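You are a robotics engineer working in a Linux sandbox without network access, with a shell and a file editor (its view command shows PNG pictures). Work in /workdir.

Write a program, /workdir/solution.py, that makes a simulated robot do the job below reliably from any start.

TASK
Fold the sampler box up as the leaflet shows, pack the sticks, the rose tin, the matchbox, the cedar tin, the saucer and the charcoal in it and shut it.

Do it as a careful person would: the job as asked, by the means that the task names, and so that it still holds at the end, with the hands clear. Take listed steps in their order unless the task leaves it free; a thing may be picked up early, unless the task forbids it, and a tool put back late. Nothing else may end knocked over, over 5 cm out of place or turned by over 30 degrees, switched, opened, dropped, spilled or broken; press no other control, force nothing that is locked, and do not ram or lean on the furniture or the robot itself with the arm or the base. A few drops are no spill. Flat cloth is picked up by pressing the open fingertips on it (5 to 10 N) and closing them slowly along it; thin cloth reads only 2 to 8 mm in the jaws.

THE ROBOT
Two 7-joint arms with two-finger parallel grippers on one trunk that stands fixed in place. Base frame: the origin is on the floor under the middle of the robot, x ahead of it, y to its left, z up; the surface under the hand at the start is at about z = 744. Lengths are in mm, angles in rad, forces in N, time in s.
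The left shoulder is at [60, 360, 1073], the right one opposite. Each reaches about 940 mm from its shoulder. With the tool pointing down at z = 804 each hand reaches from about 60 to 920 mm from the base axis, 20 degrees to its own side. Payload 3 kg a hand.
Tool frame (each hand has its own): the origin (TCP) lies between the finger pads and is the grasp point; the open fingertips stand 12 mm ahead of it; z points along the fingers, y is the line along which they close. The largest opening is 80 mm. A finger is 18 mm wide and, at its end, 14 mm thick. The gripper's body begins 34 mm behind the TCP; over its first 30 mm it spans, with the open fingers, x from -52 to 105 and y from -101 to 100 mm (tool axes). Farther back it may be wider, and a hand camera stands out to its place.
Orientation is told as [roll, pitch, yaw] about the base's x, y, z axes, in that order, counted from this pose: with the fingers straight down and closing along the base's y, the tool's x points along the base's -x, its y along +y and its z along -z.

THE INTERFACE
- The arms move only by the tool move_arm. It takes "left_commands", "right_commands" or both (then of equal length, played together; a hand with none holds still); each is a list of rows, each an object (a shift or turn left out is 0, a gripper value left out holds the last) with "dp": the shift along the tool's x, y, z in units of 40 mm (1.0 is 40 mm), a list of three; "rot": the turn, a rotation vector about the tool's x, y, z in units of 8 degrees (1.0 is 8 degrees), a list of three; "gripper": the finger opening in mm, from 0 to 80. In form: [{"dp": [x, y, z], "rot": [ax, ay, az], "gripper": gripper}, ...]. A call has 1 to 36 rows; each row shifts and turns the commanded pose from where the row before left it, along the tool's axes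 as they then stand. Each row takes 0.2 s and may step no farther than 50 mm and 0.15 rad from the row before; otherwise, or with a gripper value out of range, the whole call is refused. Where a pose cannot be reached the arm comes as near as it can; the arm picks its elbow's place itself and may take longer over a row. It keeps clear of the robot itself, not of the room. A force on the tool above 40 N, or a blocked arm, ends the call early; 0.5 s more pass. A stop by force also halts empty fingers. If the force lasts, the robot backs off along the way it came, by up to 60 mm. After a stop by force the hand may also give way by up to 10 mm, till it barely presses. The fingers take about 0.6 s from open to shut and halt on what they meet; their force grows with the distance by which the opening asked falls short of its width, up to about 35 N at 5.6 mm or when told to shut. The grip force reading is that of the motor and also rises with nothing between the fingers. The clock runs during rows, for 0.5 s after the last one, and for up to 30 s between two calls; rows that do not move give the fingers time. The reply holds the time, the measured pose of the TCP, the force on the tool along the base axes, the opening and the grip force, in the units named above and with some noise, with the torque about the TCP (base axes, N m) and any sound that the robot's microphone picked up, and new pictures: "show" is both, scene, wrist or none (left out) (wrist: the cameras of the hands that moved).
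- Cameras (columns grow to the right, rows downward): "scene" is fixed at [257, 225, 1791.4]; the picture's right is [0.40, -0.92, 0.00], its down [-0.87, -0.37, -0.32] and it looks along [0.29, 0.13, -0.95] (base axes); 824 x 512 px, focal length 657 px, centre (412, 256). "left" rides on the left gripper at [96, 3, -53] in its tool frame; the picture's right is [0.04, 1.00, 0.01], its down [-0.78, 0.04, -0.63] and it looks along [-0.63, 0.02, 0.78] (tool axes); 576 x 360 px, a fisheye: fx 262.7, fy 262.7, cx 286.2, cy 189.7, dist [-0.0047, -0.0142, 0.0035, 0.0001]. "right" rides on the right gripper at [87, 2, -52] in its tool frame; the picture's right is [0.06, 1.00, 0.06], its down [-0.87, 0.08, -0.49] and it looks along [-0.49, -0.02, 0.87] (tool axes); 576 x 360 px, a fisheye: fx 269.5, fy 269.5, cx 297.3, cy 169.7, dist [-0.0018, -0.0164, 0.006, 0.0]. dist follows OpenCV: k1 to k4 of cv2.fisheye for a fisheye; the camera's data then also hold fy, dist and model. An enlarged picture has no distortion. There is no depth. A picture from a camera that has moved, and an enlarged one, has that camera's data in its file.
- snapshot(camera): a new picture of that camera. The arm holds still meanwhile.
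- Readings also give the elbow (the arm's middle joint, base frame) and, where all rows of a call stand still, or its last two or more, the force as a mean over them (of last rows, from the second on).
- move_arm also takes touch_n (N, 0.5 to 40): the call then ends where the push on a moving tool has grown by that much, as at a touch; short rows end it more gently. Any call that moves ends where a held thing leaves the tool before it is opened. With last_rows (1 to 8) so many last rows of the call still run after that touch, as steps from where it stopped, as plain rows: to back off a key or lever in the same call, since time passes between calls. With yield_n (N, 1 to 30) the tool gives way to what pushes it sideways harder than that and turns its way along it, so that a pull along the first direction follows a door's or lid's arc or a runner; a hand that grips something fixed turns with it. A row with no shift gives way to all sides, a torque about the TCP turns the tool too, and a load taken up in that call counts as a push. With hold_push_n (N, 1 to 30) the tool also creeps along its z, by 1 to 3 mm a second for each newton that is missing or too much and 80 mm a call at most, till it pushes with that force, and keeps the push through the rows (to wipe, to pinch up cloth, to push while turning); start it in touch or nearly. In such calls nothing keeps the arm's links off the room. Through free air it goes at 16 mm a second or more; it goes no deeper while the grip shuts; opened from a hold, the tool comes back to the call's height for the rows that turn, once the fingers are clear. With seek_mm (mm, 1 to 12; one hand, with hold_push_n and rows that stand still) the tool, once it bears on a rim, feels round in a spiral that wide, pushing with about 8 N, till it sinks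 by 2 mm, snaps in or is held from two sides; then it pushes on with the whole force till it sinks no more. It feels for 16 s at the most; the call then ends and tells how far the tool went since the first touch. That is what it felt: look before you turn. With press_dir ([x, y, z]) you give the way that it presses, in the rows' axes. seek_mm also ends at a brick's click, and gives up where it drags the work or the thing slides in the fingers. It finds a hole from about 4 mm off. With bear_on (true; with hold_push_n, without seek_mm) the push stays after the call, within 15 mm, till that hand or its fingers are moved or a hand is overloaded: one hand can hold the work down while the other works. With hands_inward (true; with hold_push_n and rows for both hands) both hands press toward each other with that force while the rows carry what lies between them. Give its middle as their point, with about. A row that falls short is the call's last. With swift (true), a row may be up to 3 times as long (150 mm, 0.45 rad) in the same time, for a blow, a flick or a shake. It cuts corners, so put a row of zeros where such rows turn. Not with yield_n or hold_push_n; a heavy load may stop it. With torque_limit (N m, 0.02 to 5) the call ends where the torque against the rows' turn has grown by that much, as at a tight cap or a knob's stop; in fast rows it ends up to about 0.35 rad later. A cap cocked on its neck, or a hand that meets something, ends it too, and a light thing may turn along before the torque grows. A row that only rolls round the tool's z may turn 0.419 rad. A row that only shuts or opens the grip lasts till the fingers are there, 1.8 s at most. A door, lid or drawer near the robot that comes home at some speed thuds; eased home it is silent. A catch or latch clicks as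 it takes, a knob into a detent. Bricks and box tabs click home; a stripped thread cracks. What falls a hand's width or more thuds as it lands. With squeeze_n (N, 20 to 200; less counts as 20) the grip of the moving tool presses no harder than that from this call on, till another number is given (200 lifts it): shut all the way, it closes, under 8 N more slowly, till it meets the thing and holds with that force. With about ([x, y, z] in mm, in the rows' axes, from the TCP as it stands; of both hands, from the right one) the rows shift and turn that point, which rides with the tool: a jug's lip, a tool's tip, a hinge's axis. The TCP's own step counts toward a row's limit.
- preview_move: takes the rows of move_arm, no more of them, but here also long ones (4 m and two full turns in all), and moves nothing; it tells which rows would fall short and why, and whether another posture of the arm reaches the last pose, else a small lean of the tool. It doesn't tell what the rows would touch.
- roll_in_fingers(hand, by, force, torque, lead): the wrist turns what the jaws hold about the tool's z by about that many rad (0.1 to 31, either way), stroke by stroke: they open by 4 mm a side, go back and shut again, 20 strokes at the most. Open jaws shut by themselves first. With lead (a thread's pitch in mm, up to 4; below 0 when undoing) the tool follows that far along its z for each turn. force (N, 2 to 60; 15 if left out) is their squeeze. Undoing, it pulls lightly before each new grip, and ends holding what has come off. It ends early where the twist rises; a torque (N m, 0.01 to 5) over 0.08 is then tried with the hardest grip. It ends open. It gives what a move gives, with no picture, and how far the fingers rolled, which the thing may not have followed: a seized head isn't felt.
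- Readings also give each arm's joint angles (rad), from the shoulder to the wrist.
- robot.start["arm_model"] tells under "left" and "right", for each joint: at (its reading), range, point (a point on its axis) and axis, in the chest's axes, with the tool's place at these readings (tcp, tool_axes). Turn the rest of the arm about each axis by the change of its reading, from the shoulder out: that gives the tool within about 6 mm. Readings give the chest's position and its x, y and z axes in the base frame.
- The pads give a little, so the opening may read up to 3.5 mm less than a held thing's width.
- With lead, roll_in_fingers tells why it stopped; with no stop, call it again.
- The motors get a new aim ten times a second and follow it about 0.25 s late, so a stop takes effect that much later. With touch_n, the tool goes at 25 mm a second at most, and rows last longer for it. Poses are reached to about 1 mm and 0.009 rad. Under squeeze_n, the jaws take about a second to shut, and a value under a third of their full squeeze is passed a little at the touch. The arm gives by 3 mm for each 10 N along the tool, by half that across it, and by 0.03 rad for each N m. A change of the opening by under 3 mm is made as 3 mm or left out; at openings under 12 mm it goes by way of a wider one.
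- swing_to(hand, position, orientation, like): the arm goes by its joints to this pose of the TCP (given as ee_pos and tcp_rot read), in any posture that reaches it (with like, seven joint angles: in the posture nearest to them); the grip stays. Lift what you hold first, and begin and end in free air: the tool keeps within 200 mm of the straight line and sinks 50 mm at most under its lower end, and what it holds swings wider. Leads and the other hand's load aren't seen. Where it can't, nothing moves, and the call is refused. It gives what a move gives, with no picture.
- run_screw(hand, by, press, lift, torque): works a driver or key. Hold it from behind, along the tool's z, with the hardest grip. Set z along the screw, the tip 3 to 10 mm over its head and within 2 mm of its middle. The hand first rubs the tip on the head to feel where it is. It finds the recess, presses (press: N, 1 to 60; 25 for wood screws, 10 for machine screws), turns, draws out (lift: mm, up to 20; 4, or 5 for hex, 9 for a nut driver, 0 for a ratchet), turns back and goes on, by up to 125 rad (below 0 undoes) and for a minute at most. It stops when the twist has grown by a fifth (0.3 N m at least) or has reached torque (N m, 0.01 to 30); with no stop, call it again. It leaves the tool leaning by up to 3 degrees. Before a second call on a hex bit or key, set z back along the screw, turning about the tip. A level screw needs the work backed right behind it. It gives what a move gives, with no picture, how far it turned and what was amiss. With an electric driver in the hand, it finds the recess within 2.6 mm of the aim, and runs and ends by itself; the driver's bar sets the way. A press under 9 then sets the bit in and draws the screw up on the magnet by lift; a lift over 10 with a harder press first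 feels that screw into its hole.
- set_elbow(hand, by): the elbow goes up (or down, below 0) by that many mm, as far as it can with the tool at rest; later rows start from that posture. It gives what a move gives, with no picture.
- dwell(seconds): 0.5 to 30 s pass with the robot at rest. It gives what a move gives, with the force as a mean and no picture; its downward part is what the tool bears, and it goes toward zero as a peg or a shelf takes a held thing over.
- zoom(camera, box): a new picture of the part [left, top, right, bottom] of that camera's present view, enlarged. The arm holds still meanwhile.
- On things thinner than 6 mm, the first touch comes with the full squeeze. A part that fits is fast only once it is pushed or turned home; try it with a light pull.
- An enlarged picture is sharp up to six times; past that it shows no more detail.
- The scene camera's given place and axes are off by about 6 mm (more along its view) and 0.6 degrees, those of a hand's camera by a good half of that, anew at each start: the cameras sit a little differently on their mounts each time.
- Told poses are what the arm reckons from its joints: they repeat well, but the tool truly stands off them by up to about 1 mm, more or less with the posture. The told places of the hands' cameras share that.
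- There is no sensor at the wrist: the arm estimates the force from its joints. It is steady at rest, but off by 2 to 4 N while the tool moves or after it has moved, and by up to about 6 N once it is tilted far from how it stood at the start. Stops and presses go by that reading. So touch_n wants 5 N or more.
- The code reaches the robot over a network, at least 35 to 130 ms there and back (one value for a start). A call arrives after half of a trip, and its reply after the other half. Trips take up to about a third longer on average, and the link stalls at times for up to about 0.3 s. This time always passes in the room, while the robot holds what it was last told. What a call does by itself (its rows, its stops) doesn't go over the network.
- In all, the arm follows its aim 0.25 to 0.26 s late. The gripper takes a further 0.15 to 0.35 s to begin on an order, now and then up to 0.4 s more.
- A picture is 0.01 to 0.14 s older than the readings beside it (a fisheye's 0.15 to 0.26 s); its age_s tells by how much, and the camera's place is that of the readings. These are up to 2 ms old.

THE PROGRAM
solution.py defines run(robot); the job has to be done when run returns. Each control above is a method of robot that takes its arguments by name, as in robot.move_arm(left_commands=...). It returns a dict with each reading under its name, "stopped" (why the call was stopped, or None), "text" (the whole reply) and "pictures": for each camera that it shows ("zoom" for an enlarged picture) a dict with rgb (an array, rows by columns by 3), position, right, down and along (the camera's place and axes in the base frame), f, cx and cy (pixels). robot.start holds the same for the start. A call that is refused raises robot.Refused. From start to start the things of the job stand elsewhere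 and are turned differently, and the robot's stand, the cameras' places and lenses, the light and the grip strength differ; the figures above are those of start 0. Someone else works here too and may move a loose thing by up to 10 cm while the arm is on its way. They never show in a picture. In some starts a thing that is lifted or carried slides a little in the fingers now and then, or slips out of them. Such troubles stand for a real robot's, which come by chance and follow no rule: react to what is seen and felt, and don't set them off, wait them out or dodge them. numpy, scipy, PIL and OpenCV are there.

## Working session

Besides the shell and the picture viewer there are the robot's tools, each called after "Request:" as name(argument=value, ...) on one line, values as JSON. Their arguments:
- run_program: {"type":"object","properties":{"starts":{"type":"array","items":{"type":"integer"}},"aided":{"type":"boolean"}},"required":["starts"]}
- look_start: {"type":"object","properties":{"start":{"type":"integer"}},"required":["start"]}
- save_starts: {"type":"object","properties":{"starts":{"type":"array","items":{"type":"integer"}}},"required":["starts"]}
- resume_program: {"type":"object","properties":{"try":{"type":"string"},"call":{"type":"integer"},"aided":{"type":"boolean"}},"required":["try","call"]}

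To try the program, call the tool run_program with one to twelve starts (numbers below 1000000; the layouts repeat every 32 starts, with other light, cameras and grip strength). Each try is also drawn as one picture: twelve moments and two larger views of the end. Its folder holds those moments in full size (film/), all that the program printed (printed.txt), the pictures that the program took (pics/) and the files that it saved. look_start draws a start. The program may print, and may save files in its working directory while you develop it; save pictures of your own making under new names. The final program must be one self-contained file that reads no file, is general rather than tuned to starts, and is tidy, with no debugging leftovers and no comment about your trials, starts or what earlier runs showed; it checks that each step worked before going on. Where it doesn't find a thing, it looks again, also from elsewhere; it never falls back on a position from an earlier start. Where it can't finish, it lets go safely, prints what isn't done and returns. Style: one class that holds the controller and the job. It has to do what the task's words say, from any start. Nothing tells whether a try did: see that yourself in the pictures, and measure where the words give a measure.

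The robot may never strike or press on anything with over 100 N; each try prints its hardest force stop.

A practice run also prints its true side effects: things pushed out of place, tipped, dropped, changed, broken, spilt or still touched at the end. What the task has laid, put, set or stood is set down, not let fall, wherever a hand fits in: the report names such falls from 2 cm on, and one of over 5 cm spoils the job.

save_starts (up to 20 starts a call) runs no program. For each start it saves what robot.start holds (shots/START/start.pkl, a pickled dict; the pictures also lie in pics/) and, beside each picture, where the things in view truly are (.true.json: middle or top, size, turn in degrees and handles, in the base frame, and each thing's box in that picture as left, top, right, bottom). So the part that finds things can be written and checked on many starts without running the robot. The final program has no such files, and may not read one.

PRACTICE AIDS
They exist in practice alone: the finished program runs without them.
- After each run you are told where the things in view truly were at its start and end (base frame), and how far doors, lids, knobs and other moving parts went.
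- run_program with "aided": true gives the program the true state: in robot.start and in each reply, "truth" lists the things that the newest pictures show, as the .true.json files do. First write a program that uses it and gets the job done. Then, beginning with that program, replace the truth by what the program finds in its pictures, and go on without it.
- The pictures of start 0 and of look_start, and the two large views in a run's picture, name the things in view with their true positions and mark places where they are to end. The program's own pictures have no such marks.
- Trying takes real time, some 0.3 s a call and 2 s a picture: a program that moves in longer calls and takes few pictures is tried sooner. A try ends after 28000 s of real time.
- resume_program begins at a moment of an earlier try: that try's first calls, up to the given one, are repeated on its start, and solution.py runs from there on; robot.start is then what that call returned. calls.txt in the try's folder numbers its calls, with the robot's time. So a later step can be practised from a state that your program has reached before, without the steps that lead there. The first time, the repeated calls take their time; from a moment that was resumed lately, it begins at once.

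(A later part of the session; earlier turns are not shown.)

```bash
cd /workdir && cat src/g_pack.py src/h_main.py
```

```text
    # ----- Finding the things -----------------------------------------------------------------

    def others(self, name):
        return [thing for thing in (*self.things.values(), *self.contents()) if thing['name'] != name]

    def may_stand(self, name, points):
        depth, along, _ = np.moveaxis(self.on_table(points), -1, 0)
        return np.all([depth > -15, depth < TABLE_DEPTH - 10, along > self.leaflet - TABLE_END, along < self.station + 350,
                       (depth < LEAFLET_FOOT - 10) | (along < self.leaflet - 10),
                       *[gap_to(other, points) > 5 for other in self.others(name)]], 0)

    def thing_camera(self, hand):
        camera, = self.cameras([self.view(hand)])
        return colour_maps(camera, self.box['z'], self.hands_now() + box_solids(self.box) + self.walls())

    def look_down(self, point, yaw):
        self.travel('right', self.within_reach('right', self.in_open((point, rz(self.edge[1] + yaw) @ DOWN))))
        self.grip('right', 80, hold=1)
        return self.thing_camera('right')

    def spot_things(self, names):
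        """Looks over the table, from one place after another, till it is sure of these things."""
        middle = (self.leaflet - TABLE_END + self.station - 150) / 2
        scores = dict.fromkeys(names, LIKELY)
        self.park('left')
        for depth, along, yaw in ((260, 0, 0), (130, 30, 90), (300, 0, 150), (130, 200, 90)):
            camera = self.look_down(self.table_point(depth, middle + along, 290), yaw)
            for name in [name for name in names if scores[name] < SURE]:
                score, thing = find_thing(camera, name, self.table_point(260, middle + 100), 400, partial(self.may_stand, name))
                if score > scores[name]:
                    scores[name], self.things[name] = score, thing
            if min(scores.values()) >= SURE:
                break
        if min(scores.values()) <= LIKELY:
            raise Setback('not seen: ' + ', '.join(name for name in names if name not in self.things))

    def find_astray(self, name):
        """Looks from three sides at where a thing left the hand; it may lie in the box, on others or aslant."""
        dropped = self.astray[name]
        self.park('left')
        cameras = [self.look_down(dropped['foot'] + vec(0, 0, 170), yaw) for yaw in (0, 80, 160)]
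        del self.astray[name]
        for packed in self.contents():
            score, thing = refit_thing(cameras, packed)
            if score > SURE and gap_to(packed, dropped['foot']) < 70:
                self.check_place(packed, thing)
        guesses = [find_thing(camera, name, dropped['foot'], 130, partial(self.may_stand, name))[1] for camera in cameras]
        flat = best_of(*[fit_thing(cameras, guess, shift=(9, 9, 2)) for guess in (*guesses, dropped) if guess])
        loose = best_of(*[fit_thing(cameras, guess, (20, 20, 10), (35, 35, 40), 1000) for guess in (flat[1], dropped)])
        score, thing = best_of(flat, (loose[0] - 0.02, loose[1]))
        if score > LIKELY:
            thing['foot'][2] = max(thing['foot'][2], self.box['z'] + CARD * self.is_in_box(thing))
            self.things[name] = thing

    def is_in_box(self, thing):
        return abs(self.to_box(thing['foot'])[:2]).max() < 85

    def check_place(self, place, thing):
        """Counts the thing as packed if it lies flat in its place in the box, and else as still to be packed."""
        name = thing['name']
        self.things.pop(name, None)
        self.packed.pop(name, None)
        if math.dist(thing['foot'], place['foot']) < 7 and not thing.get('aslant'):
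            self.packed[name] = dict(thing, foot=self.to_box(thing['foot']), yaw=thing['yaw'] - self.box['yaw'])
        else:
            self.things[name] = thing

    def locate_things(self):
        for name in list(self.astray):
            self.find_astray(name)
        missing = [name for name in THINGS if name not in self.things and name not in self.packed]
        if missing:
            self.spot_things(missing)

    def look_at(self, hand, seen):
        """Measures a thing anew, from the hand above it."""
        name, camera = seen['name'], self.thing_camera(hand)
        score, thing = best_of(refit_thing([camera], seen), find_thing(camera, name, seen['foot'], 130, partial(self.may_stand, name)))
        if score < LIKELY:
            self.lose(name, seen['foot'])
            raise Setback(f'the {name} is gone from its place')
        thing['yaw'] = seen['yaw'] + (0 if is_round(thing) else wrap(thing['yaw'] - seen['yaw'], 180))
        self.things[name] = thing
        return thing

    def lose(self, name, point):
        self.things.pop(name, None)
        self.astray[name] = dict(name=name, size=THINGS[name][0], foot=vec(*point[:2], self.box['z']), yaw=self.box['yaw'])

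    # ----- Packing ----------------------------------------------------------------------------

    def obstacles(self, name):
        return self.walls(3) + box_solids(self.box) + [thing_solid(thing) for thing in self.others(name)]

    def grasp(self, thing, twist, lean):
        """The pose that holds the thing; `twist` is the hand's yaw against the thing's."""
        height = max(4.5 + TIP * cos(lean) + 7 * abs(sin(lean)), thing['size'][2] / 2 + 3)
        return thing['foot'] + vec(0, 0, height), rz(thing['yaw'] + twist) @ ry(lean) @ DOWN, None

    def room_for(self, pose, opening, obstacles):
        """The hand's least gap to anything, where a gap at its body counts for half."""
        body = pose[0] + BODY_POINTS @ pose[1].T
        return min(least_gap(finger_points(pose, opening), obstacles), least_gap(body, obstacles) / 2,
                   (body[:, 2].min() - self.box['z']) / 2 - 2)

    def grasps(self, thing, upright):
        """Ways to take the thing, the best first: hand, twist, lean and opening.

        Unless the hand is to be upright and square to the thing, it may lean or take it askew.
        """
        obstacles, found = self.obstacles(thing['name']), []
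        square = 'tilt' in thing or upright and not is_round(thing)
        for hand in HANDS:
            natural = bearing(thing['foot'] - self.arms[hand]['point'][0]) - 70 * self.arms[hand]['side']
            for twist in range(0, 360, 180 if square else 10):
                along, across, _ = rim_of(dict(thing, yaw=-twist)).T
                width = 2 * across[abs(along) < 10].max()
                merit = ((thing['size'][1] - width) / 2 - 12 * (twist % 90 > 0 and not is_round(thing))
                         - abs(wrap(thing['yaw'] + twist - natural)) / 40 - 14 * (hand == 'left')
                         - 10 * sum(math.dist(foot, thing['foot']) < 15 and abs(wrap(thing['yaw'] + twist - yaw)) < 25
                                    for foot, yaw in self.tried))
                leans = [0] if upright else sorted(range(-48, 49, 2), key=abs) * int(width < 72)
                leans = [lean for lean in leans if 8 < spare_reach(self.arms[hand], self.grasp(thing, twist, lean)) < 460]
                for lean in leans[:3] + leans[3:9:2] + leans[10::7]:
                    pose = self.grasp(thing, twist, lean)
                    strain = abs(lean) / 2 + max(20 - spare_reach(self.arms[hand], pose), 0) / 2
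                    for opening in (min(width + 24, 80), width + 8):
                        room = self.room_for(pose, opening, obstacles)
                        if room > 0.5:
                            found.append((merit + 2 * min(room, 6) + (opening - width) / 4 - strain, hand, twist, lean, opening))
        return [way[1:] for way in sorted(found, reverse=True)]

    def free_places(self, thing, limit):
        """Places on the table for the thing, clear of the others and to the right of `limit`, the best first."""
        points = lattice(range(50, 290, 15), np.arange(limit - 15, self.leaflet - TABLE_END + 60, -15), (0,))
        feet = self.edge[0] + points @ rz(self.edge[1]).T
        found = []
        for yaw in (thing['yaw'], thing['yaw'] + wrap(self.edge[1] - thing['yaw'], 180)):
            rim = feet[:, None] + rim_of(dict(thing, yaw=yaw))
            depth, along, _ = np.moveaxis(self.on_table(rim), -1, 0)
            gap = np.min([np.full(len(feet), 40)] + [gap_to(other, rim).min(1) for other in self.others(thing['name'])], 0)
            score = 8 * gap - np.linalg.norm(feet - thing['foot'], axis=1) / 2 + points[:, 1] - abs(points[:, 0] - 150)
            found += [(score[k], dict(thing, foot=feet[k], yaw=yaw))
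                      for k in np.flatnonzero((along.max(1) < limit) & (depth.min(1) > 25) & (gap > 12))]
        return [place for _, place in sorted(found, key=lambda entry: -entry[0])]

    def places_in_box(self, thing):
        point, yaw, aside = PLACES[thing['name']]
        return [dict(thing, foot=self.to_base((*point, CARD)), yaw=self.box['yaw'] + yaw + half,
                     aside=rz(self.box['yaw'])[:, :2] @ aside) for half in (0, 180)]

    def places_on_the_way(self, thing):
        """Places before the box from which one hand, upright, reaches the thing's place in the box."""
        def reaches(arm, place, spare):
            return spare_reach(arm, self.grasp(place, 0, 0)) > spare

        arms = [arm for arm in self.arms.values() if reaches(arm, self.places_in_box(thing)[0], 10)]
        return [place for place in self.free_places(thing, self.on_table(self.to_base((0, -170, 0)))[1])
                if math.dist(place['foot'], thing['foot']) > 25 and any(reaches(arm, place, 25) for arm in arms)]

    def carry_path(self, start, goal, thing, place):
        """Low over the other things, and higher only where a wall of the box is to be crossed."""
        ends = [raised(pose, self.box['z'] + 34 - where['foot'][2]) for pose, where in ((start, thing), (goal, place))]
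        corners = [ends[0], *map(self.in_open, ends), ends[1]]
        path = [ends[0]]
        for a, b in zip(corners, corners[1:]):
            count = steps_between(a, b, 24, 7.5) * (not np.allclose(a[0], b[0]) or not np.allclose(a[1], b[1]))
            path += [between(a, b, (k + 1) / count) for k in range(count)]
        return [raised(pose, 30 * self.is_by_wall(pose, thing)) for pose in path]

    def is_by_wall(self, pose, thing):
        x, y, _ = self.to_box(pose[0])
        return self.box['near side'] > 20 and max(abs(x), -y) < 135 + thing['size'][0] / 2

    def reach_for(self, thing, places, upright):
        """Brings a hand above the thing, such that it can take it to one of the places."""
        def suits(place, hand, goal):
            """Whether the hand gets there and, on the table, can later take the thing up again upright."""
            arm, again = self.arms[hand], [self.grasp(place, twist, 0) for twist in (0, 180)]
            if np.linalg.norm((backed(goal, WRIST_BACK)[0] - arm['point'][0])[:2]) < 300 or spare_reach(arm, goal) < 10:
                return False
            return upright or (max(spare_reach(arm, again[0]) for arm in self.arms.values()) > 25 and self.room_for(goal, opening, obstacles) > 2
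                               and any(self.room_for(pose, thing['size'][1] + 8, obstacles) > 4 for pose in again))

        obstacles, tries = self.obstacles(thing['name']), dict.fromkeys(HANDS, 60)
        for hand, twist, lean, opening in self.grasps(thing, upright):
            start, held = self.grasp(thing, twist, lean), squared(thing, twist)
            turned = [dict(place, yaw=place['yaw'] - twist * (upright and is_round(thing))) for place in places if tries[hand] > 0]
            options = islice((place for place in turned if suits(place, hand, self.grasp(place, held, lean))), 2)
            for place in sorted(options, key=lambda place: abs(wrap(place['yaw'] + held - thing['yaw'] - twist))):
                goal = self.grasp(place, held, lean)
                path = [backed(start, 90), start, *self.carry_path(start, goal, thing, place), goal, raised(goal, 140)]
                tries[hand] -= 1
                if min(self.room_for(pose, opening, obstacles) for pose in path[:-2]) > 0.5 and self.reach_ease(hand, path) > 0.15:
                    self.park(OTHER[hand])
                    if self.postures(hand, self.route(path)):
                        self.travel(hand, *path)
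                        self.go(hand, backed(start, 90, opening), hold=1)
                        return hand, twist, lean, place
                    tries[hand] -= 10
        return None

    def carry(self, name, places_for, upright):
        """Takes a thing to the best of places_for(thing) and sets it down. Returns the hand, or None if neither can."""
        for _ in range(4):
            seen = self.things[name]
            plan = self.reach_for(seen, places_for(seen), upright)
            if not plan:
                return None
            hand, twist, lean, place = plan
            thing = self.look_at(hand, seen)
            if max(math.dist(thing['foot'], seen['foot']), math.dist(thing['size'], seen['size']), abs(thing['yaw'] - seen['yaw'])) < 8:
                break
        else:
            raise Setback(f'the {name} is not where it was seen')
        start = self.grasp(thing, twist, lean)
        self.tried.append((thing['foot'], thing['yaw'] + twist))
        taken = self.take(hand, thing, start), thing, start[1][:, 1]
        aside = place.pop('aside', 0)
        position, axes, _ = self.grasp(place, squared(thing, twist), lean)
        path = self.carry_path(start, (position + aside, axes), thing, place)
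        self.go(hand, path[0], stride=15, hold=1)
        sag = -self.slide_in_hand(hand, taken)[2]
        self.go(hand, *[raised(pose, max(sag, 0)) for pose in path], stride=26, hold=1)
        self.set_down(hand, (position - self.slide_in_hand(hand, taken), axes, None), aside)
        self.tried.clear()
        if not place.get('aslant'):
            del self.astray[name]
            self.things[name] = place
        return hand

    def take(self, hand, thing, pose):
        """Lowers the hand onto a thing and grips it. Returns its camera's picture of that."""
        name = thing['name']
        self.lose(name, thing['foot'])
        self.go(hand, raised(pose, 55 if self.is_by_wall(pose, thing) else thing['size'][2] / 2 + 14), stride=25)
        if self.touch(hand, pose) and self.measured(hand)[0][2] > pose[0][2] + 4:
            raise Setback(f'a finger met something beside the {name}')
        self.close_on(hand, name, thing['size'][1], self.jaws[hand] - 2, squeeze=20)
        camera = self.thing_camera(hand)
        if pose[1][2, 2] < -cos(10) and math.dist(fit_thing([camera], thing)[1]['foot'], thing['foot']) > 8:
            raise Setback(f'the {name} is not held by its middle')
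        return camera

    def set_down(self, hand, goal, aside):
        """Lowers what the hand holds beside its place, brings it over just clear of the ground and lets it down."""
        beside = goal[0] + aside, goal[1]
        self.go(hand, raised(beside, 28), stride=15)
        if self.touch(hand, raised(beside, 3), 7) and self.measured(hand)[0][2] > goal[0][2] + 8:
            raise Setback(f'the {self.holds[hand][0]} does not come down in its place')
        self.go(hand, raised(beside, 3), raised(goal, 3), stride=3)
        self.touch(hand, raised(goal, -8), 6, 1.2)
        self.release(hand, 4)
        self.go(hand, raised(self.aim[hand], 25), stride=10)
        self.go(hand, raised(self.aim[hand], 70), hold=1)

    def slide_in_hand(self, hand, taken):
        """How far the held thing has slid since it was taken."""
        camera, thing, jaw_axis = taken
        if self.opening(hand) < thing['size'][1] - 8:
            raise Setback(f'the {thing["name"]} slipped out of the fingers')
        (along, up, _), _ = slide_of(camera, thing, jaw_axis, self.view(hand)['rgb'])
        return along * np.cross(self.aim[hand][1][:, 1], (0, 0, 1)) + vec(0, 0, up)

    def clear_space(self):
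        """Sets aside the things that lie where the blank or a finger has to go."""
        limit = min(self.station - 228, *[self.on_table(self.to_base(corner))[1] - 15
                                          for x, y in ((82, -193), (135, -140)) for corner in ((x, y, 0), (-x, y, 0))])
        for name in THINGS:
            self.locate_things()
            depth, along, _ = self.on_table(self.things[name]['foot'] + rim_of(self.things[name])).T
            if (along > limit)[depth < 270].any() and not self.carry(name, partial(self.free_places, limit=limit - 8), False):
                raise Setback(f'the {name} is in the way and no hand can move it')
        self.review()

    def pack(self, last):
        """Packs the things up to this one. What can't be taken upright is first set down before the box."""
        names = list(THINGS)[:list(THINGS).index(last) + 1]
        for _ in range(6):
            self.locate_things()
            name = next((name for name in names if name not in self.packed), None)
            if name is None:
                return
            hand = not self.things[name].get('aslant') and self.carry(name, self.places_in_box, True)
            thing = self.things[name]
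            if hand:
                self.look(hand)
                score, found = refit_thing([self.thing_camera(hand)], thing)
                if score > LIKELY:
                    self.check_place(thing, found)
                else:
                    self.lose(name, thing['foot'])
            elif not self.carry(name, self.places_on_the_way, False):
                if not self.is_in_box(thing):
                    raise Setback(f'no hand can bring the {name} into the box')
                self.check_place(thing, dict(thing, aslant=False))
        raise Setback(f'the {name} does not come to lie in its place')

    # ----- Shutting ---------------------------------------------------------------------------

    def under_flap(self, wall, lid, lean, opening, along=176, thick=14):
        """The left hand with its front finger behind the flap."""
        return self.pose(on_lid(wall, lid, along, -15), rx(-lean), (0, -opening / 2 - thick, TIP), opening)

    def behind_lid(self, wall, lid, along, lean, opening=80):
        """The left hand with its rear finger on the lid's outside."""
        return self.pose(on_lid(wall, lid, along, 1.5), rx(-lean), (0, opening / 2, TIP), opening)

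    def astride_lid(self, lid, back, along=70):
        """The left hand with one finger on the lid and the other behind the back wall, at Y = back."""
        point = on_lid(90, lid, along, 0)
        return self.pose(point, rx(-math.degrees(math.acos((back - point[1]) / 80))), (0, -40, TIP))

    def on_front_wall(self, z, y=-84):
        """The right hand over the front wall, leaning away from the left one."""
        return self.pose((-25, y, z), rx(49) @ rz(90), (9, 0, TIP), 60)

    def before_flap(self, y, z):
        return self.pose((0, y, z), rx(49) @ rz(90), (-9, 0, TIP), 60)

    def on_flap(self, lid, flap, out):
        _, y, z = on_lid(90, lid, 163.8, 0)
        return self.before_flap(y + 19 * cos(lid + flap) + out * sin(lid + flap), z + 19 * sin(lid + flap) - out * cos(lid + flap))

    def lid_rising(self, beyond=0):
        return [self.under_flap(wall, lid, lean, opening, thick=thick) for wall, lid, lean, opening, thick in (
            (8, 14, 30, 14, 14), (20, 30, 35, 14, 14), (36, 50, 35, 25, 14), (52, 70, 35, 40, 14), (68, 90, 38, 50, 11),
            (82, 110, 40, 60, 5)) if lid > beyond]

    def lid_coming_over(self):
        return [self.behind_lid(*stage) for stage in ((89, 125, 122, 42, 64), (90, 140, 122, 42), (90, 140, 60, 41), (90, 140, 5, 40))]

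    def shutting_strokes(self):
        return [('left', [self.under_flap(2, 5, 25, 14, 205), *self.lid_rising(), *self.lid_coming_over(), self.astride_lid(185, 92),
                          self.behind_lid(90, 90, 60, 20)]),
                ('right', [self.on_front_wall(90), self.on_front_wall(47), self.before_flap(-130, 90), self.before_flap(-120, 115),
                           self.on_flap(159, 107, 0), self.before_flap(-130, 90)])]

    def lid_angle(self):
        return self.box['back wall'] + self.box['lid']

    def shut_lid(self):
        if self.lid_angle() < 155:
            self.bring_lid_over()
        else:
            self.travel('right', self.before_flap(-130, 120), self.on_front_wall(115, -55), beside=self.behind_lid(90, 90, 60, 20))
            self.travel('left', self.behind_lid(90, 90, 60, 20))
            self.press_lid()
        if self.lid_angle() < 179:
            self.press_lid()
        if self.lid_angle() < 177:
            raise Setback('the lid does not stay shut')
        for hand in HANDS:
            self.park(hand)

    def press_lid(self):
        """Presses the lid home by its front, where the flap sticks on its way down."""
        self.go('right', self.on_front_wall(115, -55))
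        self.touch('right', self.on_front_wall(40, -55), 20, 2)
        self.go('right', self.on_front_wall(90, -55), self.before_flap(-130, 90), hold=2)
        self.look(*HANDS, expect={'back wall': 88, 'lid': 94, 'flap': 85})

    def bring_lid_over(self):
        """Brings the lid over with the left hand; the right one holds the box, then tucks the flap in."""
        astride, holder, tucker = self.astride_lid, self.on_front_wall, self.on_flap
        strokes = dict(self.shutting_strokes())
        self.park('left')
        self.travel('right', *strokes['right'], beside=self.behind_lid(90, 140, 122, 42))
        self.go('right', holder(90), hold=1)
        self.travel('left', *strokes['left'])
        self.grip('left', 14, hold=1)
        self.look(*HANDS)
        wall, lid = self.box['back wall'], self.lid_angle()
        self.go('right', holder(90), holder(56), stride=15)
        self.go('right', holder(47), stride=2, hold=1)
        self.go('left', self.under_flap(wall, lid, 25, 14, 205), stride=20)
        self.go('left', self.under_flap(wall, lid, 25, 14), stride=8)
        self.go('left', *self.lid_rising(min(lid, 100)), stride=30)
        self.go('left', *self.lid_coming_over(), stride=15)
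        self.go('left', astride(141, 93, 72), stride=8, hold=1)
        self.look(*HANDS, expect={'back wall': 88, 'lid': 55})
        self.require('lid', 35)
        self.go('right', holder(54, -86), stride=2)
        self.go('right', holder(60, -105), self.before_flap(-130, 90))
        self.go('left', astride(150, 90, 72), astride(159, 87, 71), stride=8)
        self.go('right', self.before_flap(-120, 115), tucker(159, 56, 20), hold=1)
        self.look(*HANDS, expect={'back wall': 88, 'lid': 72, 'flap': 56})
        self.go('right', tucker(159, 56, 2), tucker(159, 80, 0), tucker(159, 107, -3), stride=5, hold=1)
        self.move([astride(lid, 87) for lid in (163, 167, 173)],
                  [tucker(163, 107, -3), tucker(167, 107, -3), tucker(167, 95, -3)], stride=2)
        self.go('right', self.before_flap(-110, 70), self.before_flap(-130, 90))
        self.go('left', astride(176, 90), astride(185, 92), stride=2, hold=1)
        self.go('left', astride(172, 96), stride=3)
        self.go('left', self.behind_lid(90, 90, 60, 20), stride=10, hold=1)
        self.look(*HANDS, expect={'back wall': 88, 'lid': 94, 'flap': 85})

    # ----- The whole job ----------------------------------------------------------------------

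    def let_go(self):
        """Sets down what the hands hold and lifts them clear."""
        self.reading = self.robot.dwell(seconds=1)
        for hand in sorted(HANDS, key=lambda hand: (bool(self.holds[hand]), self.force(hand)[2])):
            if self.holds[hand]:
                _, height, width = self.holds[hand]
                if self.aim[hand][0][2] > height + 1 and self.opening(hand) > max(1.2, width - 8):
                    self.touch(hand, raised(self.aim[hand], height - self.aim[hand][0][2]), 7, 2)
                self.release(hand, 6 if self.carries(hand) else 40)
            if self.box and self.aim[hand][0][2] < self.box['z'] + 200:
                self.go(hand, backed(self.aim[hand], 45), stride=8)

    def attempt(self, name, step, tries=5):
        """Does a step; after a setback it lets go, looks at the box afresh and tries again."""
        for count in range(tries):
            try:
                if count:
                    self.let_go()
                if count and self.leaflet is not None:
                    self.review()
                step()
                return True
            except (Setback, self.robot.Refused) as setback:
                self.report(name, setback)
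        return False

    def report(self, name, setback):
        print(f'{name}: {setback}')

    def steps(self):
        return {
            'find the blank': self.survey,
            'clear space': self.clear_space,
            'raise the near side': self.raise_near_side,
            'raise the far side': self.raise_far_side,
            'fold the front ears': self.fold_front_ears,
            'fold the front wall': self.fold_front_wall,
            'fold the back ears': self.fold_back_ears,
            'raise the back wall': self.raise_back_wall,
            'lay the lid flat': self.lay_lid_flat,
            'fold the far wing': partial(self.stand_up, 'far wing', True),
            'fold the near wing': partial(self.stand_up, 'near wing', True),
            'fold the flap': partial(self.stand_up, 'flap', False),
            'set the box ready': self.set_for_packing,
            **{f'pack the {name}': partial(self.pack, name) for name in THINGS},
            'shut the lid': self.shut_lid,
        }

    def work(self):
        steps = self.steps()
        for name in list(steps):
            if not self.attempt(name, steps[name]):
                print('Not done: ' + ', '.join(steps) + '.')
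                with suppress(Setback, self.robot.Refused):
                    self.let_go()
                return
            del steps[name]


def run(robot):
    BoxJob(robot).work()
```

```bash
cd /workdir && cat src/f_fold.py
```

```text
    # ----- Folding ----------------------------------------------------------------------------

    def near_hold(self, angle, pitch=0, rise=0):
        """The right hand on the near side, which stands at `angle`; pitch lifts the lid's end."""
        foot = vec(0, -191, 0)
        point = vec(-86.5 - 40 * cos(angle), -20, 1.5 + 40 * sin(angle))
        return self.pose(foot + rx(pitch) @ (point - foot) + vec(0, 0, rise),
                         rx(pitch) @ ry(angle - 90) @ rz(90), (0, 0, 0))

    def far_hold(self, angle=90, pitch=0, rise=0):
        """The left hand on the far side; a pitch below zero lifts the front end."""
        foot = vec(0, 86.5, 0)
        point = vec(86.5 + 40 * cos(angle), 65, 1.5 + 40 * sin(angle))
        return self.pose(foot + rx(pitch) @ (point - foot) + vec(0, 0, rise),
                         rx(pitch) @ ry(90 - angle) @ rx(-12) @ rz(-90), (0, 0, 0))

    def front_hold(self, pitch=0, rise=0):
        """The right hand on the finished front wall; pitch lifts the lid's end."""
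        foot = vec(0, -88, 0)
        return self.pose(foot + rx(pitch) @ (vec(0, -83.2, 26) - foot) + vec(0, 0, rise), rx(pitch) @ rz(180))

    def best_place(self, tasks):
        """Where the box should lie for the arms to follow tasks(), a list of hands with their poses."""
        now, best = self.box, (0, None)
        depths = sorted((55, 75, 95, 120, 145, 170, 200), key=lambda depth: abs(depth - 95) + 2 * abs(depth - self.from_edge()))
        for skew, aside, depth in product((0, -8, -16, -24), sorted({0, self.leeway}), depths):
            x, y, _ = self.table_point(depth, self.station - aside)
            self.box = dict(now, x=x, y=y, yaw=self.edge[1] + skew)
            enough = 0.25 if skew or aside else 0.6
            if best[0] < enough and self.on_table(edges_at(self.box)[0])[:, 0].max() < LEAFLET_FOOT - 15:
                ease = min(self.ease(hand, poses) for hand, poses in tasks())
                best = best_of(best, (ease, self.box))
        self.box = now
        if best[1] is None:
            raise Setback('there is no place for the box that both arms reach')
        return best[1]

    def overhang_place(self):
        """The nearest place, by drawing only, at which the near side stands out over the table's edge."""
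        front, rear = self.from_edge((0, -167, 0)), self.from_edge((0, 320, 0))
        share = (167 - 20) / 487
        skew = self.box['yaw'] - self.edge[1]
        for _ in range(3):
            goal = (116 - 9 * abs(math.tan(math.radians(skew)))) * cos(skew)
            if self.from_edge((0, -20, 0)) < goal + 3:
                return None
            if front < goal:
                ends = front, front + (goal - front) / share
            else:
                ends = (goal - share * min(rear, goal)) / (1 - share), min(rear, goal)
            skew = math.degrees(math.asin((ends[0] - ends[1]) / 487))
        yaw = self.edge[1] + skew
        x, y, _ = self.to_base((0, -167, 0)) + rz(self.edge[1])[:, 0] * (ends[0] - front) + 167 * rz(yaw)[:, 1]
        return dict(x=x, y=y, yaw=yaw)

    def draw_to_edge(self):
        """Draws the blank by its two ends till a finger can get under the near side."""
        def pusher(hand, gap, z, lean):
            if hand == 'left':
                return self.pose((76.5 + gap, 319, z), ry(-lean), (9, 0, TIP), 0)
            return self.pose((84 + gap, -167, z), ry(-lean) @ rz(180), (-9, 0, TIP), 0)

        for _ in range(3):
            goal = self.overhang_place()
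            if goal is None:
                return
            lean = {hand: self.lean_to_reach(hand, lambda lean: pusher(hand, 5, 0, lean), range(least, 46))
                    for hand, least in zip(HANDS, (3, 26))}
            for hand in HANDS:
                self.travel(hand, *[pusher(hand, gap, z, lean[hand]) for gap, z in ((5, 60), (5, 0), (-70, 0))])
            for gap, z, stride in ((5, 15, 20), (5, 0.4, 3), (0, 0.4, 3)):
                self.move(*[[pusher(hand, gap, z, lean[hand])] for hand in HANDS], stride=stride)
            self.box.update(goal)
            self.move(*[[pusher(hand, 0, 0.4, lean[hand])] for hand in HANDS], stride=5, hold=1)
            self.move(*[[pusher(hand, 4, 8, lean[hand]), pusher(hand, 4, 110, lean[hand])] for hand in HANDS], hold=1)
            self.look(*HANDS)
        raise Setback('the blank does not come to the edge of the table')

    def raise_near_side(self):
        """Lifts the near side from below, creases it and takes it in the right hand."""
        def holder(z):
            return self.pose((45, 68, z), rx(-15) @ rz(-90), grip=70)

        def lifter(x, z, lean=20, y=-20):
            return self.pose((x, y, z), ry(-lean) @ rz(90), (0, 30, TIP), 60)

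        def over():
            return [lifter(-86.5 - 40 * cos(a) + 2.5 * sin(a), 1.5 + 38 * sin(a) + 2.5 * cos(a)) for a in (88, 105, 118, 130)]

        if self.box['near side'] > 55:
            return
        self.draw_to_edge()
        arc = [lifter(-79.2 - 49 * cos(a), -9 + 49 * sin(a) - a / 10) for a in (0, 8, 16, 24, 32, 40, 50, 60, 70)]
        self.travel('left', holder(70), holder(-4), beside=over()[-1])
        self.go('left', holder(12), stride=25)
        self.travel('right', lifter(-142, 60, y=-90), lifter(-142, 10), lifter(-142, -9), arc[-1], over()[-1], self.near_hold(66))
        self.go('right', lifter(-142, 10), stride=25)
        self.move([holder(-4)], [lifter(-142, -9)], stride=1.5, hold=1)
        self.go('right', *arc, stride=8, hold=1)
        self.look(*HANDS, expect={'near side': 65})
        self.require('near side', 45)
        self.go('right', *over(), stride=6, hold=1)
        self.look(*HANDS, expect={'near side': 128})
        self.require('near side', 112)
        self.go('right', self.near_hold(68), stride=10)
        self.close_on('right', 'near side', CARD)
        self.go('left', holder(30), self.pose((60, 200, 130), rx(-15) @ rz(-90)))

    def raise_far_side(self):
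        """Tilts the far side off the table, hooks it up, creases it and takes it in the left hand."""
        def hook(x, z, lean):
            return self.pose((x, 50, z), ry(lean) @ rx(-8) @ rz(-90), (0, 40, TIP), 80)

        def over():
            return [hook(86.5 + 40 * cos(a) - 2.5 * sin(a), 1.5 + 40 * sin(a) + 2.5 * cos(a), 10) for a in (105, 118, 130)]

        def stroke():
            return [hook(143, 70, 16), hook(143, 3, 16), hook(114, 16, -9), over()[-1], self.far_hold()]

        if self.box['far side'] > 55:
            return
        self.pinch('right', 'near side', CARD, self.near_hold(self.box['near side']), self.near_hold(76))
        self.box = self.best_place(lambda: [('left', stroke()), ('right', [self.near_hold(66, 6, 4), self.near_hold(76)])])
        self.go('right', self.near_hold(70, rise=1), self.near_hold(70), stride=8, twist=2, hold=1)
        self.look(*HANDS, expect={'near side': 70})
        self.travel('left', *stroke())
        self.go('right', self.near_hold(66, 6, 4), hold=2)
        x, _, z = self.tilted_point('far side', (135.5, 50, 0), pitch=6, lift=22)
        if z < 12:
            raise Setback('the blank slid in the fingers')
        self.go('left', hook(x + 7, 16, 16), stride=15)
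        self.go('left', hook(x + 7, 3, 16), hook(x - 7, 3, 16), stride=4)
        self.move([hook(126, 3, 8), hook(124, 3, 0), hook(120, 10, -5), hook(114, 16, -9)],
                  [self.near_hold(72, 3, 2)] + [self.near_hold(76)] * 3, stride=8)
        self.move([hook(102, 26, 0), hook(86, 32, 10)], [self.near_hold(73), self.near_hold(70)], stride=8, hold=1)
        self.look(*HANDS, expect={'far side': 84})
        self.require('far side', 55)
        self.go('left', *over(), stride=6, hold=1)
        self.look(*HANDS, expect={'far side': 128})
        self.require('far side', 112)
        self.go('left', self.far_hold(85), stride=15)
        self.close_on('left', 'far side', CARD)
        self.release('right')
        self.go('right', backed(self.aim['right'], 40), self.pose((-60, -130, 110), rz(90)))

    def tilted_point(self, panel, point, **guess):
        """Where a point of the blank is, in the box frame, while the right hand tilts it."""
        slack = dict(x=8, y=8, yaw=4, lift=10, pitch=4, roll=4)
        box = fit_box([self.view(hand) for hand in HANDS], dict(self.box, **guess), slack, self.errors)[0]
        position, axes = panel_frames(box)[panel]
        return self.to_box(position + axes @ point)

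    def shift_blank(self, *strokes):
        """Takes the blank by its far side to a place where the right hand can make these strokes."""
        self.pinch('left', 'far side', CARD, self.far_hold(self.box['far side']), self.far_hold())
        self.box = self.best_place(lambda: [('left', [self.far_hold()])] + [('right', stroke()) for stroke in strokes])
        self.go('left', self.far_hold(), self.far_hold(rise=-2), stride=8, twist=3, hold=1)
        self.look(*HANDS, expect={'near side': 62, 'far side': 90})

    def ear_stroke(self, hand, sign, way=BACK_EAR_WAY, height=20):
        """Poses with which the shut fingers push an ear round; the way is given for the far back ear."""
        end = 1 if hand == 'left' else -1

        def pusher(x, y, z):
            def leaning(lean):
                return self.pose((sign * x + 20 * sin(lean), end * y, z), ry(-lean) @ rx(-15 * end) @ rz(-90 * end), grip=0)
            return leaning(self.lean_to_reach(hand, leaning, range(-15 if hand == 'left' else 0, 16)))

        return [pusher(*way[0], 80), *[pusher(x, y, height) for x, y in way], pusher(*way[-1], 80)]

    def sweep_ear(self, hand, stroke):
        self.travel(hand, *stroke)
        self.go(hand, raised(stroke[0], -15, 0), hold=2)
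        self.go(hand, stroke[1], stride=8)
        self.go(hand, *stroke[2:], stride=12, hold=1)

    def fold_front_ears(self):
        """Turns both front ears in; the near one less, as its side still leans out."""
        def near():
            return self.ear_stroke('right', -1, LEANING_EAR_WAY, 28)

        def far():
            return self.ear_stroke('right', 1, FRONT_EAR_WAY)

        for name, stroke, least, rest in (('near front ear', near, 42, 62), ('far front ear', far, 70, 82)):
            if self.box[name] < least:
                self.shift_blank(stroke)
                self.sweep_ear('right', stroke())
                self.look(*HANDS, expect={name: rest})
                self.require(name, least)

    def fold_front_wall(self):
        rolled = self.box['wall top'] + self.box['inner wall']
        if rolled > 155 and self.box['front wall'] > 80:
            self.park('left')
            self.travel('right', self.front_hold(rise=60), self.front_hold(rise=-20))
            self.go('right', raised(self.front_hold(), 40, 80), hold=1)
        else:
            if not self.things:
                self.clear_space()
            self.fold_front_ears()
            if rolled < 50:
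                self.roll_front_wall()
            else:
                self.bring_wall_back()
        self.lock_front_wall()

    def wall_fork(self, z, opening):
        return self.pose((0, -66, z), rz(180), (0, -opening / 2, TIP), opening)

    def roll_front_wall(self):
        """Raises the front wall and rolls the inner wall over both ears, leaving the jaws astride it."""
        def lifter(y, z):
            return self.pose((20, y, z), rx(15) @ rz(90), (-9, 0, TIP), 10)

        def roller(x, y, z, lean):
            return self.pose((x, y, z), ry(-lean) @ rz(90), (-9, -40, TIP), 80)

        def turner(yaw, lean):
            return self.pose((0, -62, 35), rz(yaw - 90) @ ry(lean) @ rz(90), (0, -47, TIP))

        def turning():
            return [turner(yaw, 15) for yaw in range(90, 166, 15)] + [turner(180, 0)]

        def stroke():
            return [lifter(-200, 70), lifter(-200, 6), lifter(-60, 72), roller(-46, -58, 65, 24), roller(-7, -54, 35, 0),
                    *turning(), self.wall_fork(20, 24)]

        self.shift_blank(stroke)
        self.travel('right', *stroke())
        self.move([self.far_hold(83, pitch=-4.5)], [lifter(-200, 70)])
        self.go('right', lifter(-200, 35), stride=15)
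        if self.touch('right', lifter(-200, 6), 10) and self.measured('right')[0][2] > lifter(-200, 12)[0][2]:
            self.things.clear()
            raise Setback('something lies before the blank')
        self.go('right', lifter(-200, 6), lifter(-185, 6), stride=4)
        self.move([self.far_hold(83, rise=-2)], [lifter(-180, 12)], stride=4)
        self.go('right', *[lifter(*point) for point in ((-176, 25), (-168, 40), (-157, 50), (-135, 64), (-110, 76), (-90, 84))],
                stride=10)
        self.go('left', self.far_hold(rise=-2), hold=1)
        self.look(*HANDS, expect={'front wall': 77, 'wall top': 29, 'inner wall': 7, 'near front ear': 84, 'far front ear': 89})
        self.require('front wall', 55)
        self.go('right', lifter(-75, 82), lifter(-60, 72), stride=10)
        self.jaws['right'] = 80
        self.go('right', roller(-46, -58, 70, 0), roller(-46, -58, 68, 12), roller(-46, -58, 65, 24), stride=10)
        self.go('right', roller(-10, -58, 65, 22), stride=8)
        self.go('right', roller(-7, -50, 54, 12), roller(-7, -52, 44, 4), roller(-7, -54, 35, 0), stride=4, hold=1)
        self.go('right', *turning(), hold=1)
        self.look(*HANDS, expect={'front wall': 90, 'wall top': 97, 'inner wall': 31, 'near side': 90, 'near front ear': 90})
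        self.close_on_wall(75)

    def bring_wall_back(self):
        """For a rolled wall that has sprung open: one finger stands it up, then the other presses the inner wall down."""
        def stroke():
            return [self.pose((0, y, z), rx(lean) @ rz(180), (0, opening / 2, TIP), opening) for y, z, lean, opening in (
                (-140, 85, 30, 76), (-140, 36, 30, 76), (-121, 34, 30, 76), (-105, 38, 30, 76), (-86, 38, 30, 76),
                (-86, 38, 30, 48), (-86, 34, 15, 44), (-87, 35, 0, 40))]

        self.shift_blank(stroke)
        self.travel('right', *stroke())
        for pose in stroke():
            self.go('right', pose, stride=5, twist=3, hold=1)
        self.look(*HANDS, expect={'front wall': 88, 'wall top': 97, 'inner wall': 20, 'near side': 85, 'near front ear': 90})
        self.close_on_wall(35)

    def close_on_wall(self, opening):
        """Takes the blank over from the left hand by closing the right one's jaws round the rolled wall."""
        self.require('front wall', 75)
        self.release('left')
        self.go('right', *[self.wall_fork(35, width) for width in range(opening, 23, -5)], self.wall_fork(20, 24), stride=3)
        self.go('left', self.far_hold(rise=60), self.within_reach('left', self.pose((20, 170, 120), rx(-12) @ rz(-90))))

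    def lock_front_wall(self):
        """Squeezes the doubled wall together and presses it down, so that its tabs click into their slots.

        The tabs scrape over the floor, which takes several squeezes.
        """
        def astride(z, y=-83, grip=None):
            return self.pose((0, y, z), rz(180), grip=grip)

        def squeeze():
            for _ in range(20):
                if self.grip('right', 0, hold=0) < 10.5:
                    return
                self.grip('right', self.opening('right') + 8, hold=0)
            raise Setback('the inner wall does not go down')

        self.holds['right'] = 'front wall', self.aim['right'][0][2], 3 * CARD
        for force, stride in ((33, 0.8), (38, 1.2), (38, 2.5)):
            self.go('right', astride(18, -81), stride=3)
            squeeze()
            self.look(*HANDS, expect={'wall top': 71, 'inner wall': 108})
            self.grip('right', 15, hold=0)
            self.go('right', astride(12), stride=3)
            squeeze()
            self.touch('right', astride(-14), force - 2, stride)
            self.grip('right', 13, hold=0)
            self.touch('right', astride(-18), force if self.clicks < 2 else 22, stride)
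            self.go('right', astride(14), astride(14, grip=30 if self.clicks >= 2 else 15), stride=3, hold=2)
            if self.clicks >= 2:
                break
        else:
            raise Setback('the tabs do not take')
        self.holds['right'], self.loose = None, [name for name in HINGES if name not in LOCKED]
        self.go('right', astride(80), hold=1)
        self.look(*HANDS, expect=dict.fromkeys(LOCKED, 90))
        self.leeway = round(FREED - self.shift_station(FREED, WORK_SPACE))

    def fold_back_ears(self):
        for name, sign in (('near back ear', -1), ('far back ear', 1)):
            if self.box[name] < 83:
                self.shift_tray(lambda: [('left', self.ear_stroke('left', sign))])
                self.sweep_ear('left', self.ear_stroke('left', sign))
                self.look('left', expect={name: 90})
                self.require(name, 83)

    def shift_tray(self, tasks):
        """Slides the tray to a place that suits the tasks, and holds it down there."""
        now, hold = self.box, self.front_hold()
        self.box = goal = self.best_place(lambda: tasks() + [('right', [self.front_hold(), self.front_hold(10)])])
        there = self.front_hold(), self.front_hold(10)
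        self.box = now
        self.pinch('right', 'front wall', 3 * CARD, hold, *there)
        self.go('right', hold, stride=3)
        ahead = self.shifted('left', (0, max(self.to_box(vec(goal['x'], goal['y'], 0))[1], 0), 0))
        self.box = goal
        self.move([ahead], [self.front_hold()], stride=10, twist=2)
        self.go('right', self.front_hold(rise=-5), stride=3, hold=1)
        self.look(*HANDS)

    def raise_back_wall(self):
        """Stands the back wall and the lid up to crease them, then lays the lid back on the table."""
        def lifter(y, z, lean=35):
            return self.pose((0, y, z), rx(-lean) @ rz(-90), (-9, 0, -6), 0)

        def on_arc(angle):
            return lifter(86.5 + 250 * cos(angle), 1.5 + 250 * sin(angle))

        def stroke():
            return [lifter(365, 120), lifter(365, 62), on_arc(45), on_arc(92), lifter(74, 246, 48), lifter(101, 70, 44), lifter(330, 120),
                    self.pose((0, 330, 0), rz(-90)), self.pose((0, 147, 0), rz(-90))]

        self.shift_tray(lambda: [('left', stroke())])
        self.travel('left', *stroke())
        self.go('right', self.front_hold(10))
        self.go('left', lifter(365, 62), lifter(328, 62), stride=10)
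        self.move([on_arc(16)], [self.front_hold(rise=-2)], twist=3.5)
        self.go('left', *[on_arc(angle) for angle in (25, 35, 45, 55, 65, 75, 85, 92)], stride=25)
        self.go('left', lifter(74, 246, 48), lifter(88, 170, 48), lifter(101, 70, 44), stride=15, hold=1)
        self.look(*HANDS, expect={'back wall': 88, 'lid': 14})
        self.require('back wall', 70)
        self.go('left', lifter(200, 90, 44), lifter(320, 130), self.pose((0, 300, 250), rz(-90)), stride=25)
        self.go('left', self.within_reach('left', self.pose((-30, 200, 270), rz(-20), grip=80)), hold=2)
        self.look(*HANDS, expect={'back wall': 36, 'lid': 12})

    def lay_lid_flat(self):
        def presser(share, along=195):
            wall, lid = share * self.box['back wall'], share * (self.box['back wall'] + self.box['lid'])
            point = (0, 86.5 + 49 * cos(wall) + along * cos(lid), 3 + 49 * sin(wall) + along * sin(lid))
            return self.pose(point, rz(-90), (9, 0, TIP), 60)

        arc = [presser(share) for share in np.linspace(1.15, 0.04, 10)]
        self.travel('left', *arc, presser(0, 10), height=250)
        self.go('left', *arc, stride=15)
        self.go('left', presser(0), stride=3, hold=1)
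        self.go('left', *arc[:2:-1], hold=1)
        self.look(*HANDS, expect={'back wall': 15, 'lid': -3})
        self.go('left', self.pose((0, 160, 120), rx(-10) @ rz(-90)), self.pose((0, 145, 25), rx(-10) @ rz(-90)), stride=25)
        self.go('left', self.pose((0, 147, 0), rx(-10) @ rz(-90)), stride=3, hold=2)
        self.go('left', self.pose((0, 240, 130), rz(-90)), hold=1)
        self.look('left', expect={'back wall': 4, 'lid': 3})

    def stand_up(self, name, right_over):
        """Hooks a wing or the flap up with one finger while the other holds the lid down.

        Creased right over, it springs back to upright; else it is left leaning outward.
        """
        _, hinge, outward, _ = PANELS[name]
        hinge, outward = vec(hinge[0], hinge[1] or 228, 0), vec(*outward, 0)
        yaw = 0 if name == 'flap' else -90
        sign = round(outward @ rz(yaw)[:, 1])

        def fork(out, z, lean, opening=80, finger=-1):
            return self.pose(hinge + out * outward + vec(0, 0, z), turn(np.cross((0, 0, 1), outward), lean) @ rz(yaw),
                             (0, finger * sign * opening / 2, TIP), opening)

        def stroke():
            return [fork(-40, 110, 0), fork(-24, 100, 14), fork(-24, 70, 18), fork(-52, 35, 18), fork(-55, 3, -25, 36), fork(-25, 0, 3, 36, 1),
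                    fork(8, 35, 0, 36, 1), fork(-10, 120, 0, 36, 1)]

        self.shift_tray(lambda: [('left', stroke())])
        self.travel('left', *stroke())
        position, axes = panel_frames(self.box)['lid']
        height = self.to_box(position + axes @ (hinge + 40 * outward))[2]
        self.move([fork(-24, 100, 14)], [self.front_hold(float(np.clip(8 - height / 6, 0, 8)))], hold=1)
        self.go('left', fork(-24, 70, 18), fork(-24, 35, 18), stride=20)
        self.go('left', fork(-52, 35, 18), stride=6)
        self.go('right', self.front_hold(rise=-8), stride=3)
        self.go('left', fork(-52, 20, 9), fork(-53, 4, 0), fork(-54, -1, -8), stride=4, hold=1)
        closing = ((68, -15), (57, -22), (46, -25), (36, -25)) if right_over else ((68, -13), (56, -19), (48, -23))
        for opening, lean in closing:
            self.go('left', fork(-55 if right_over else -53, -3 - 14 * sin(lean), lean, opening), stride=2, twist=2)
        if right_over:
            self.go('left', fork(-56, 3, -15, 36), fork(-59, 3, -5, 36), stride=3, twist=4)
            self.go('left', fork(-25, -1, 3, 36, 1), stride=1, twist=1.2, hold=2)
            self.go('left', fork(-20, 20, 0, 36, 1), fork(8, 35, 0, 36, 1), fork(8, 70, 0, 36, 1), stroke()[-1], stride=20, hold=1)
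        else:
            self.go('left', fork(-53, 4, -8), fork(-53, 120, 0), stride=20, hold=1)
        self.look('left', expect={name: 90 if right_over else 56, 'back wall': 2, 'lid': 3})
        self.require(name, 84 if right_over else 40)

    def set_for_packing(self):
        self.shift_tray(self.shutting_strokes)
        self.go('right', self.front_hold(), stride=3)
        self.release('right')
        self.go('right', self.front_hold(rise=90), hold=1)
        self.look(*HANDS)
        self.things.clear()
```

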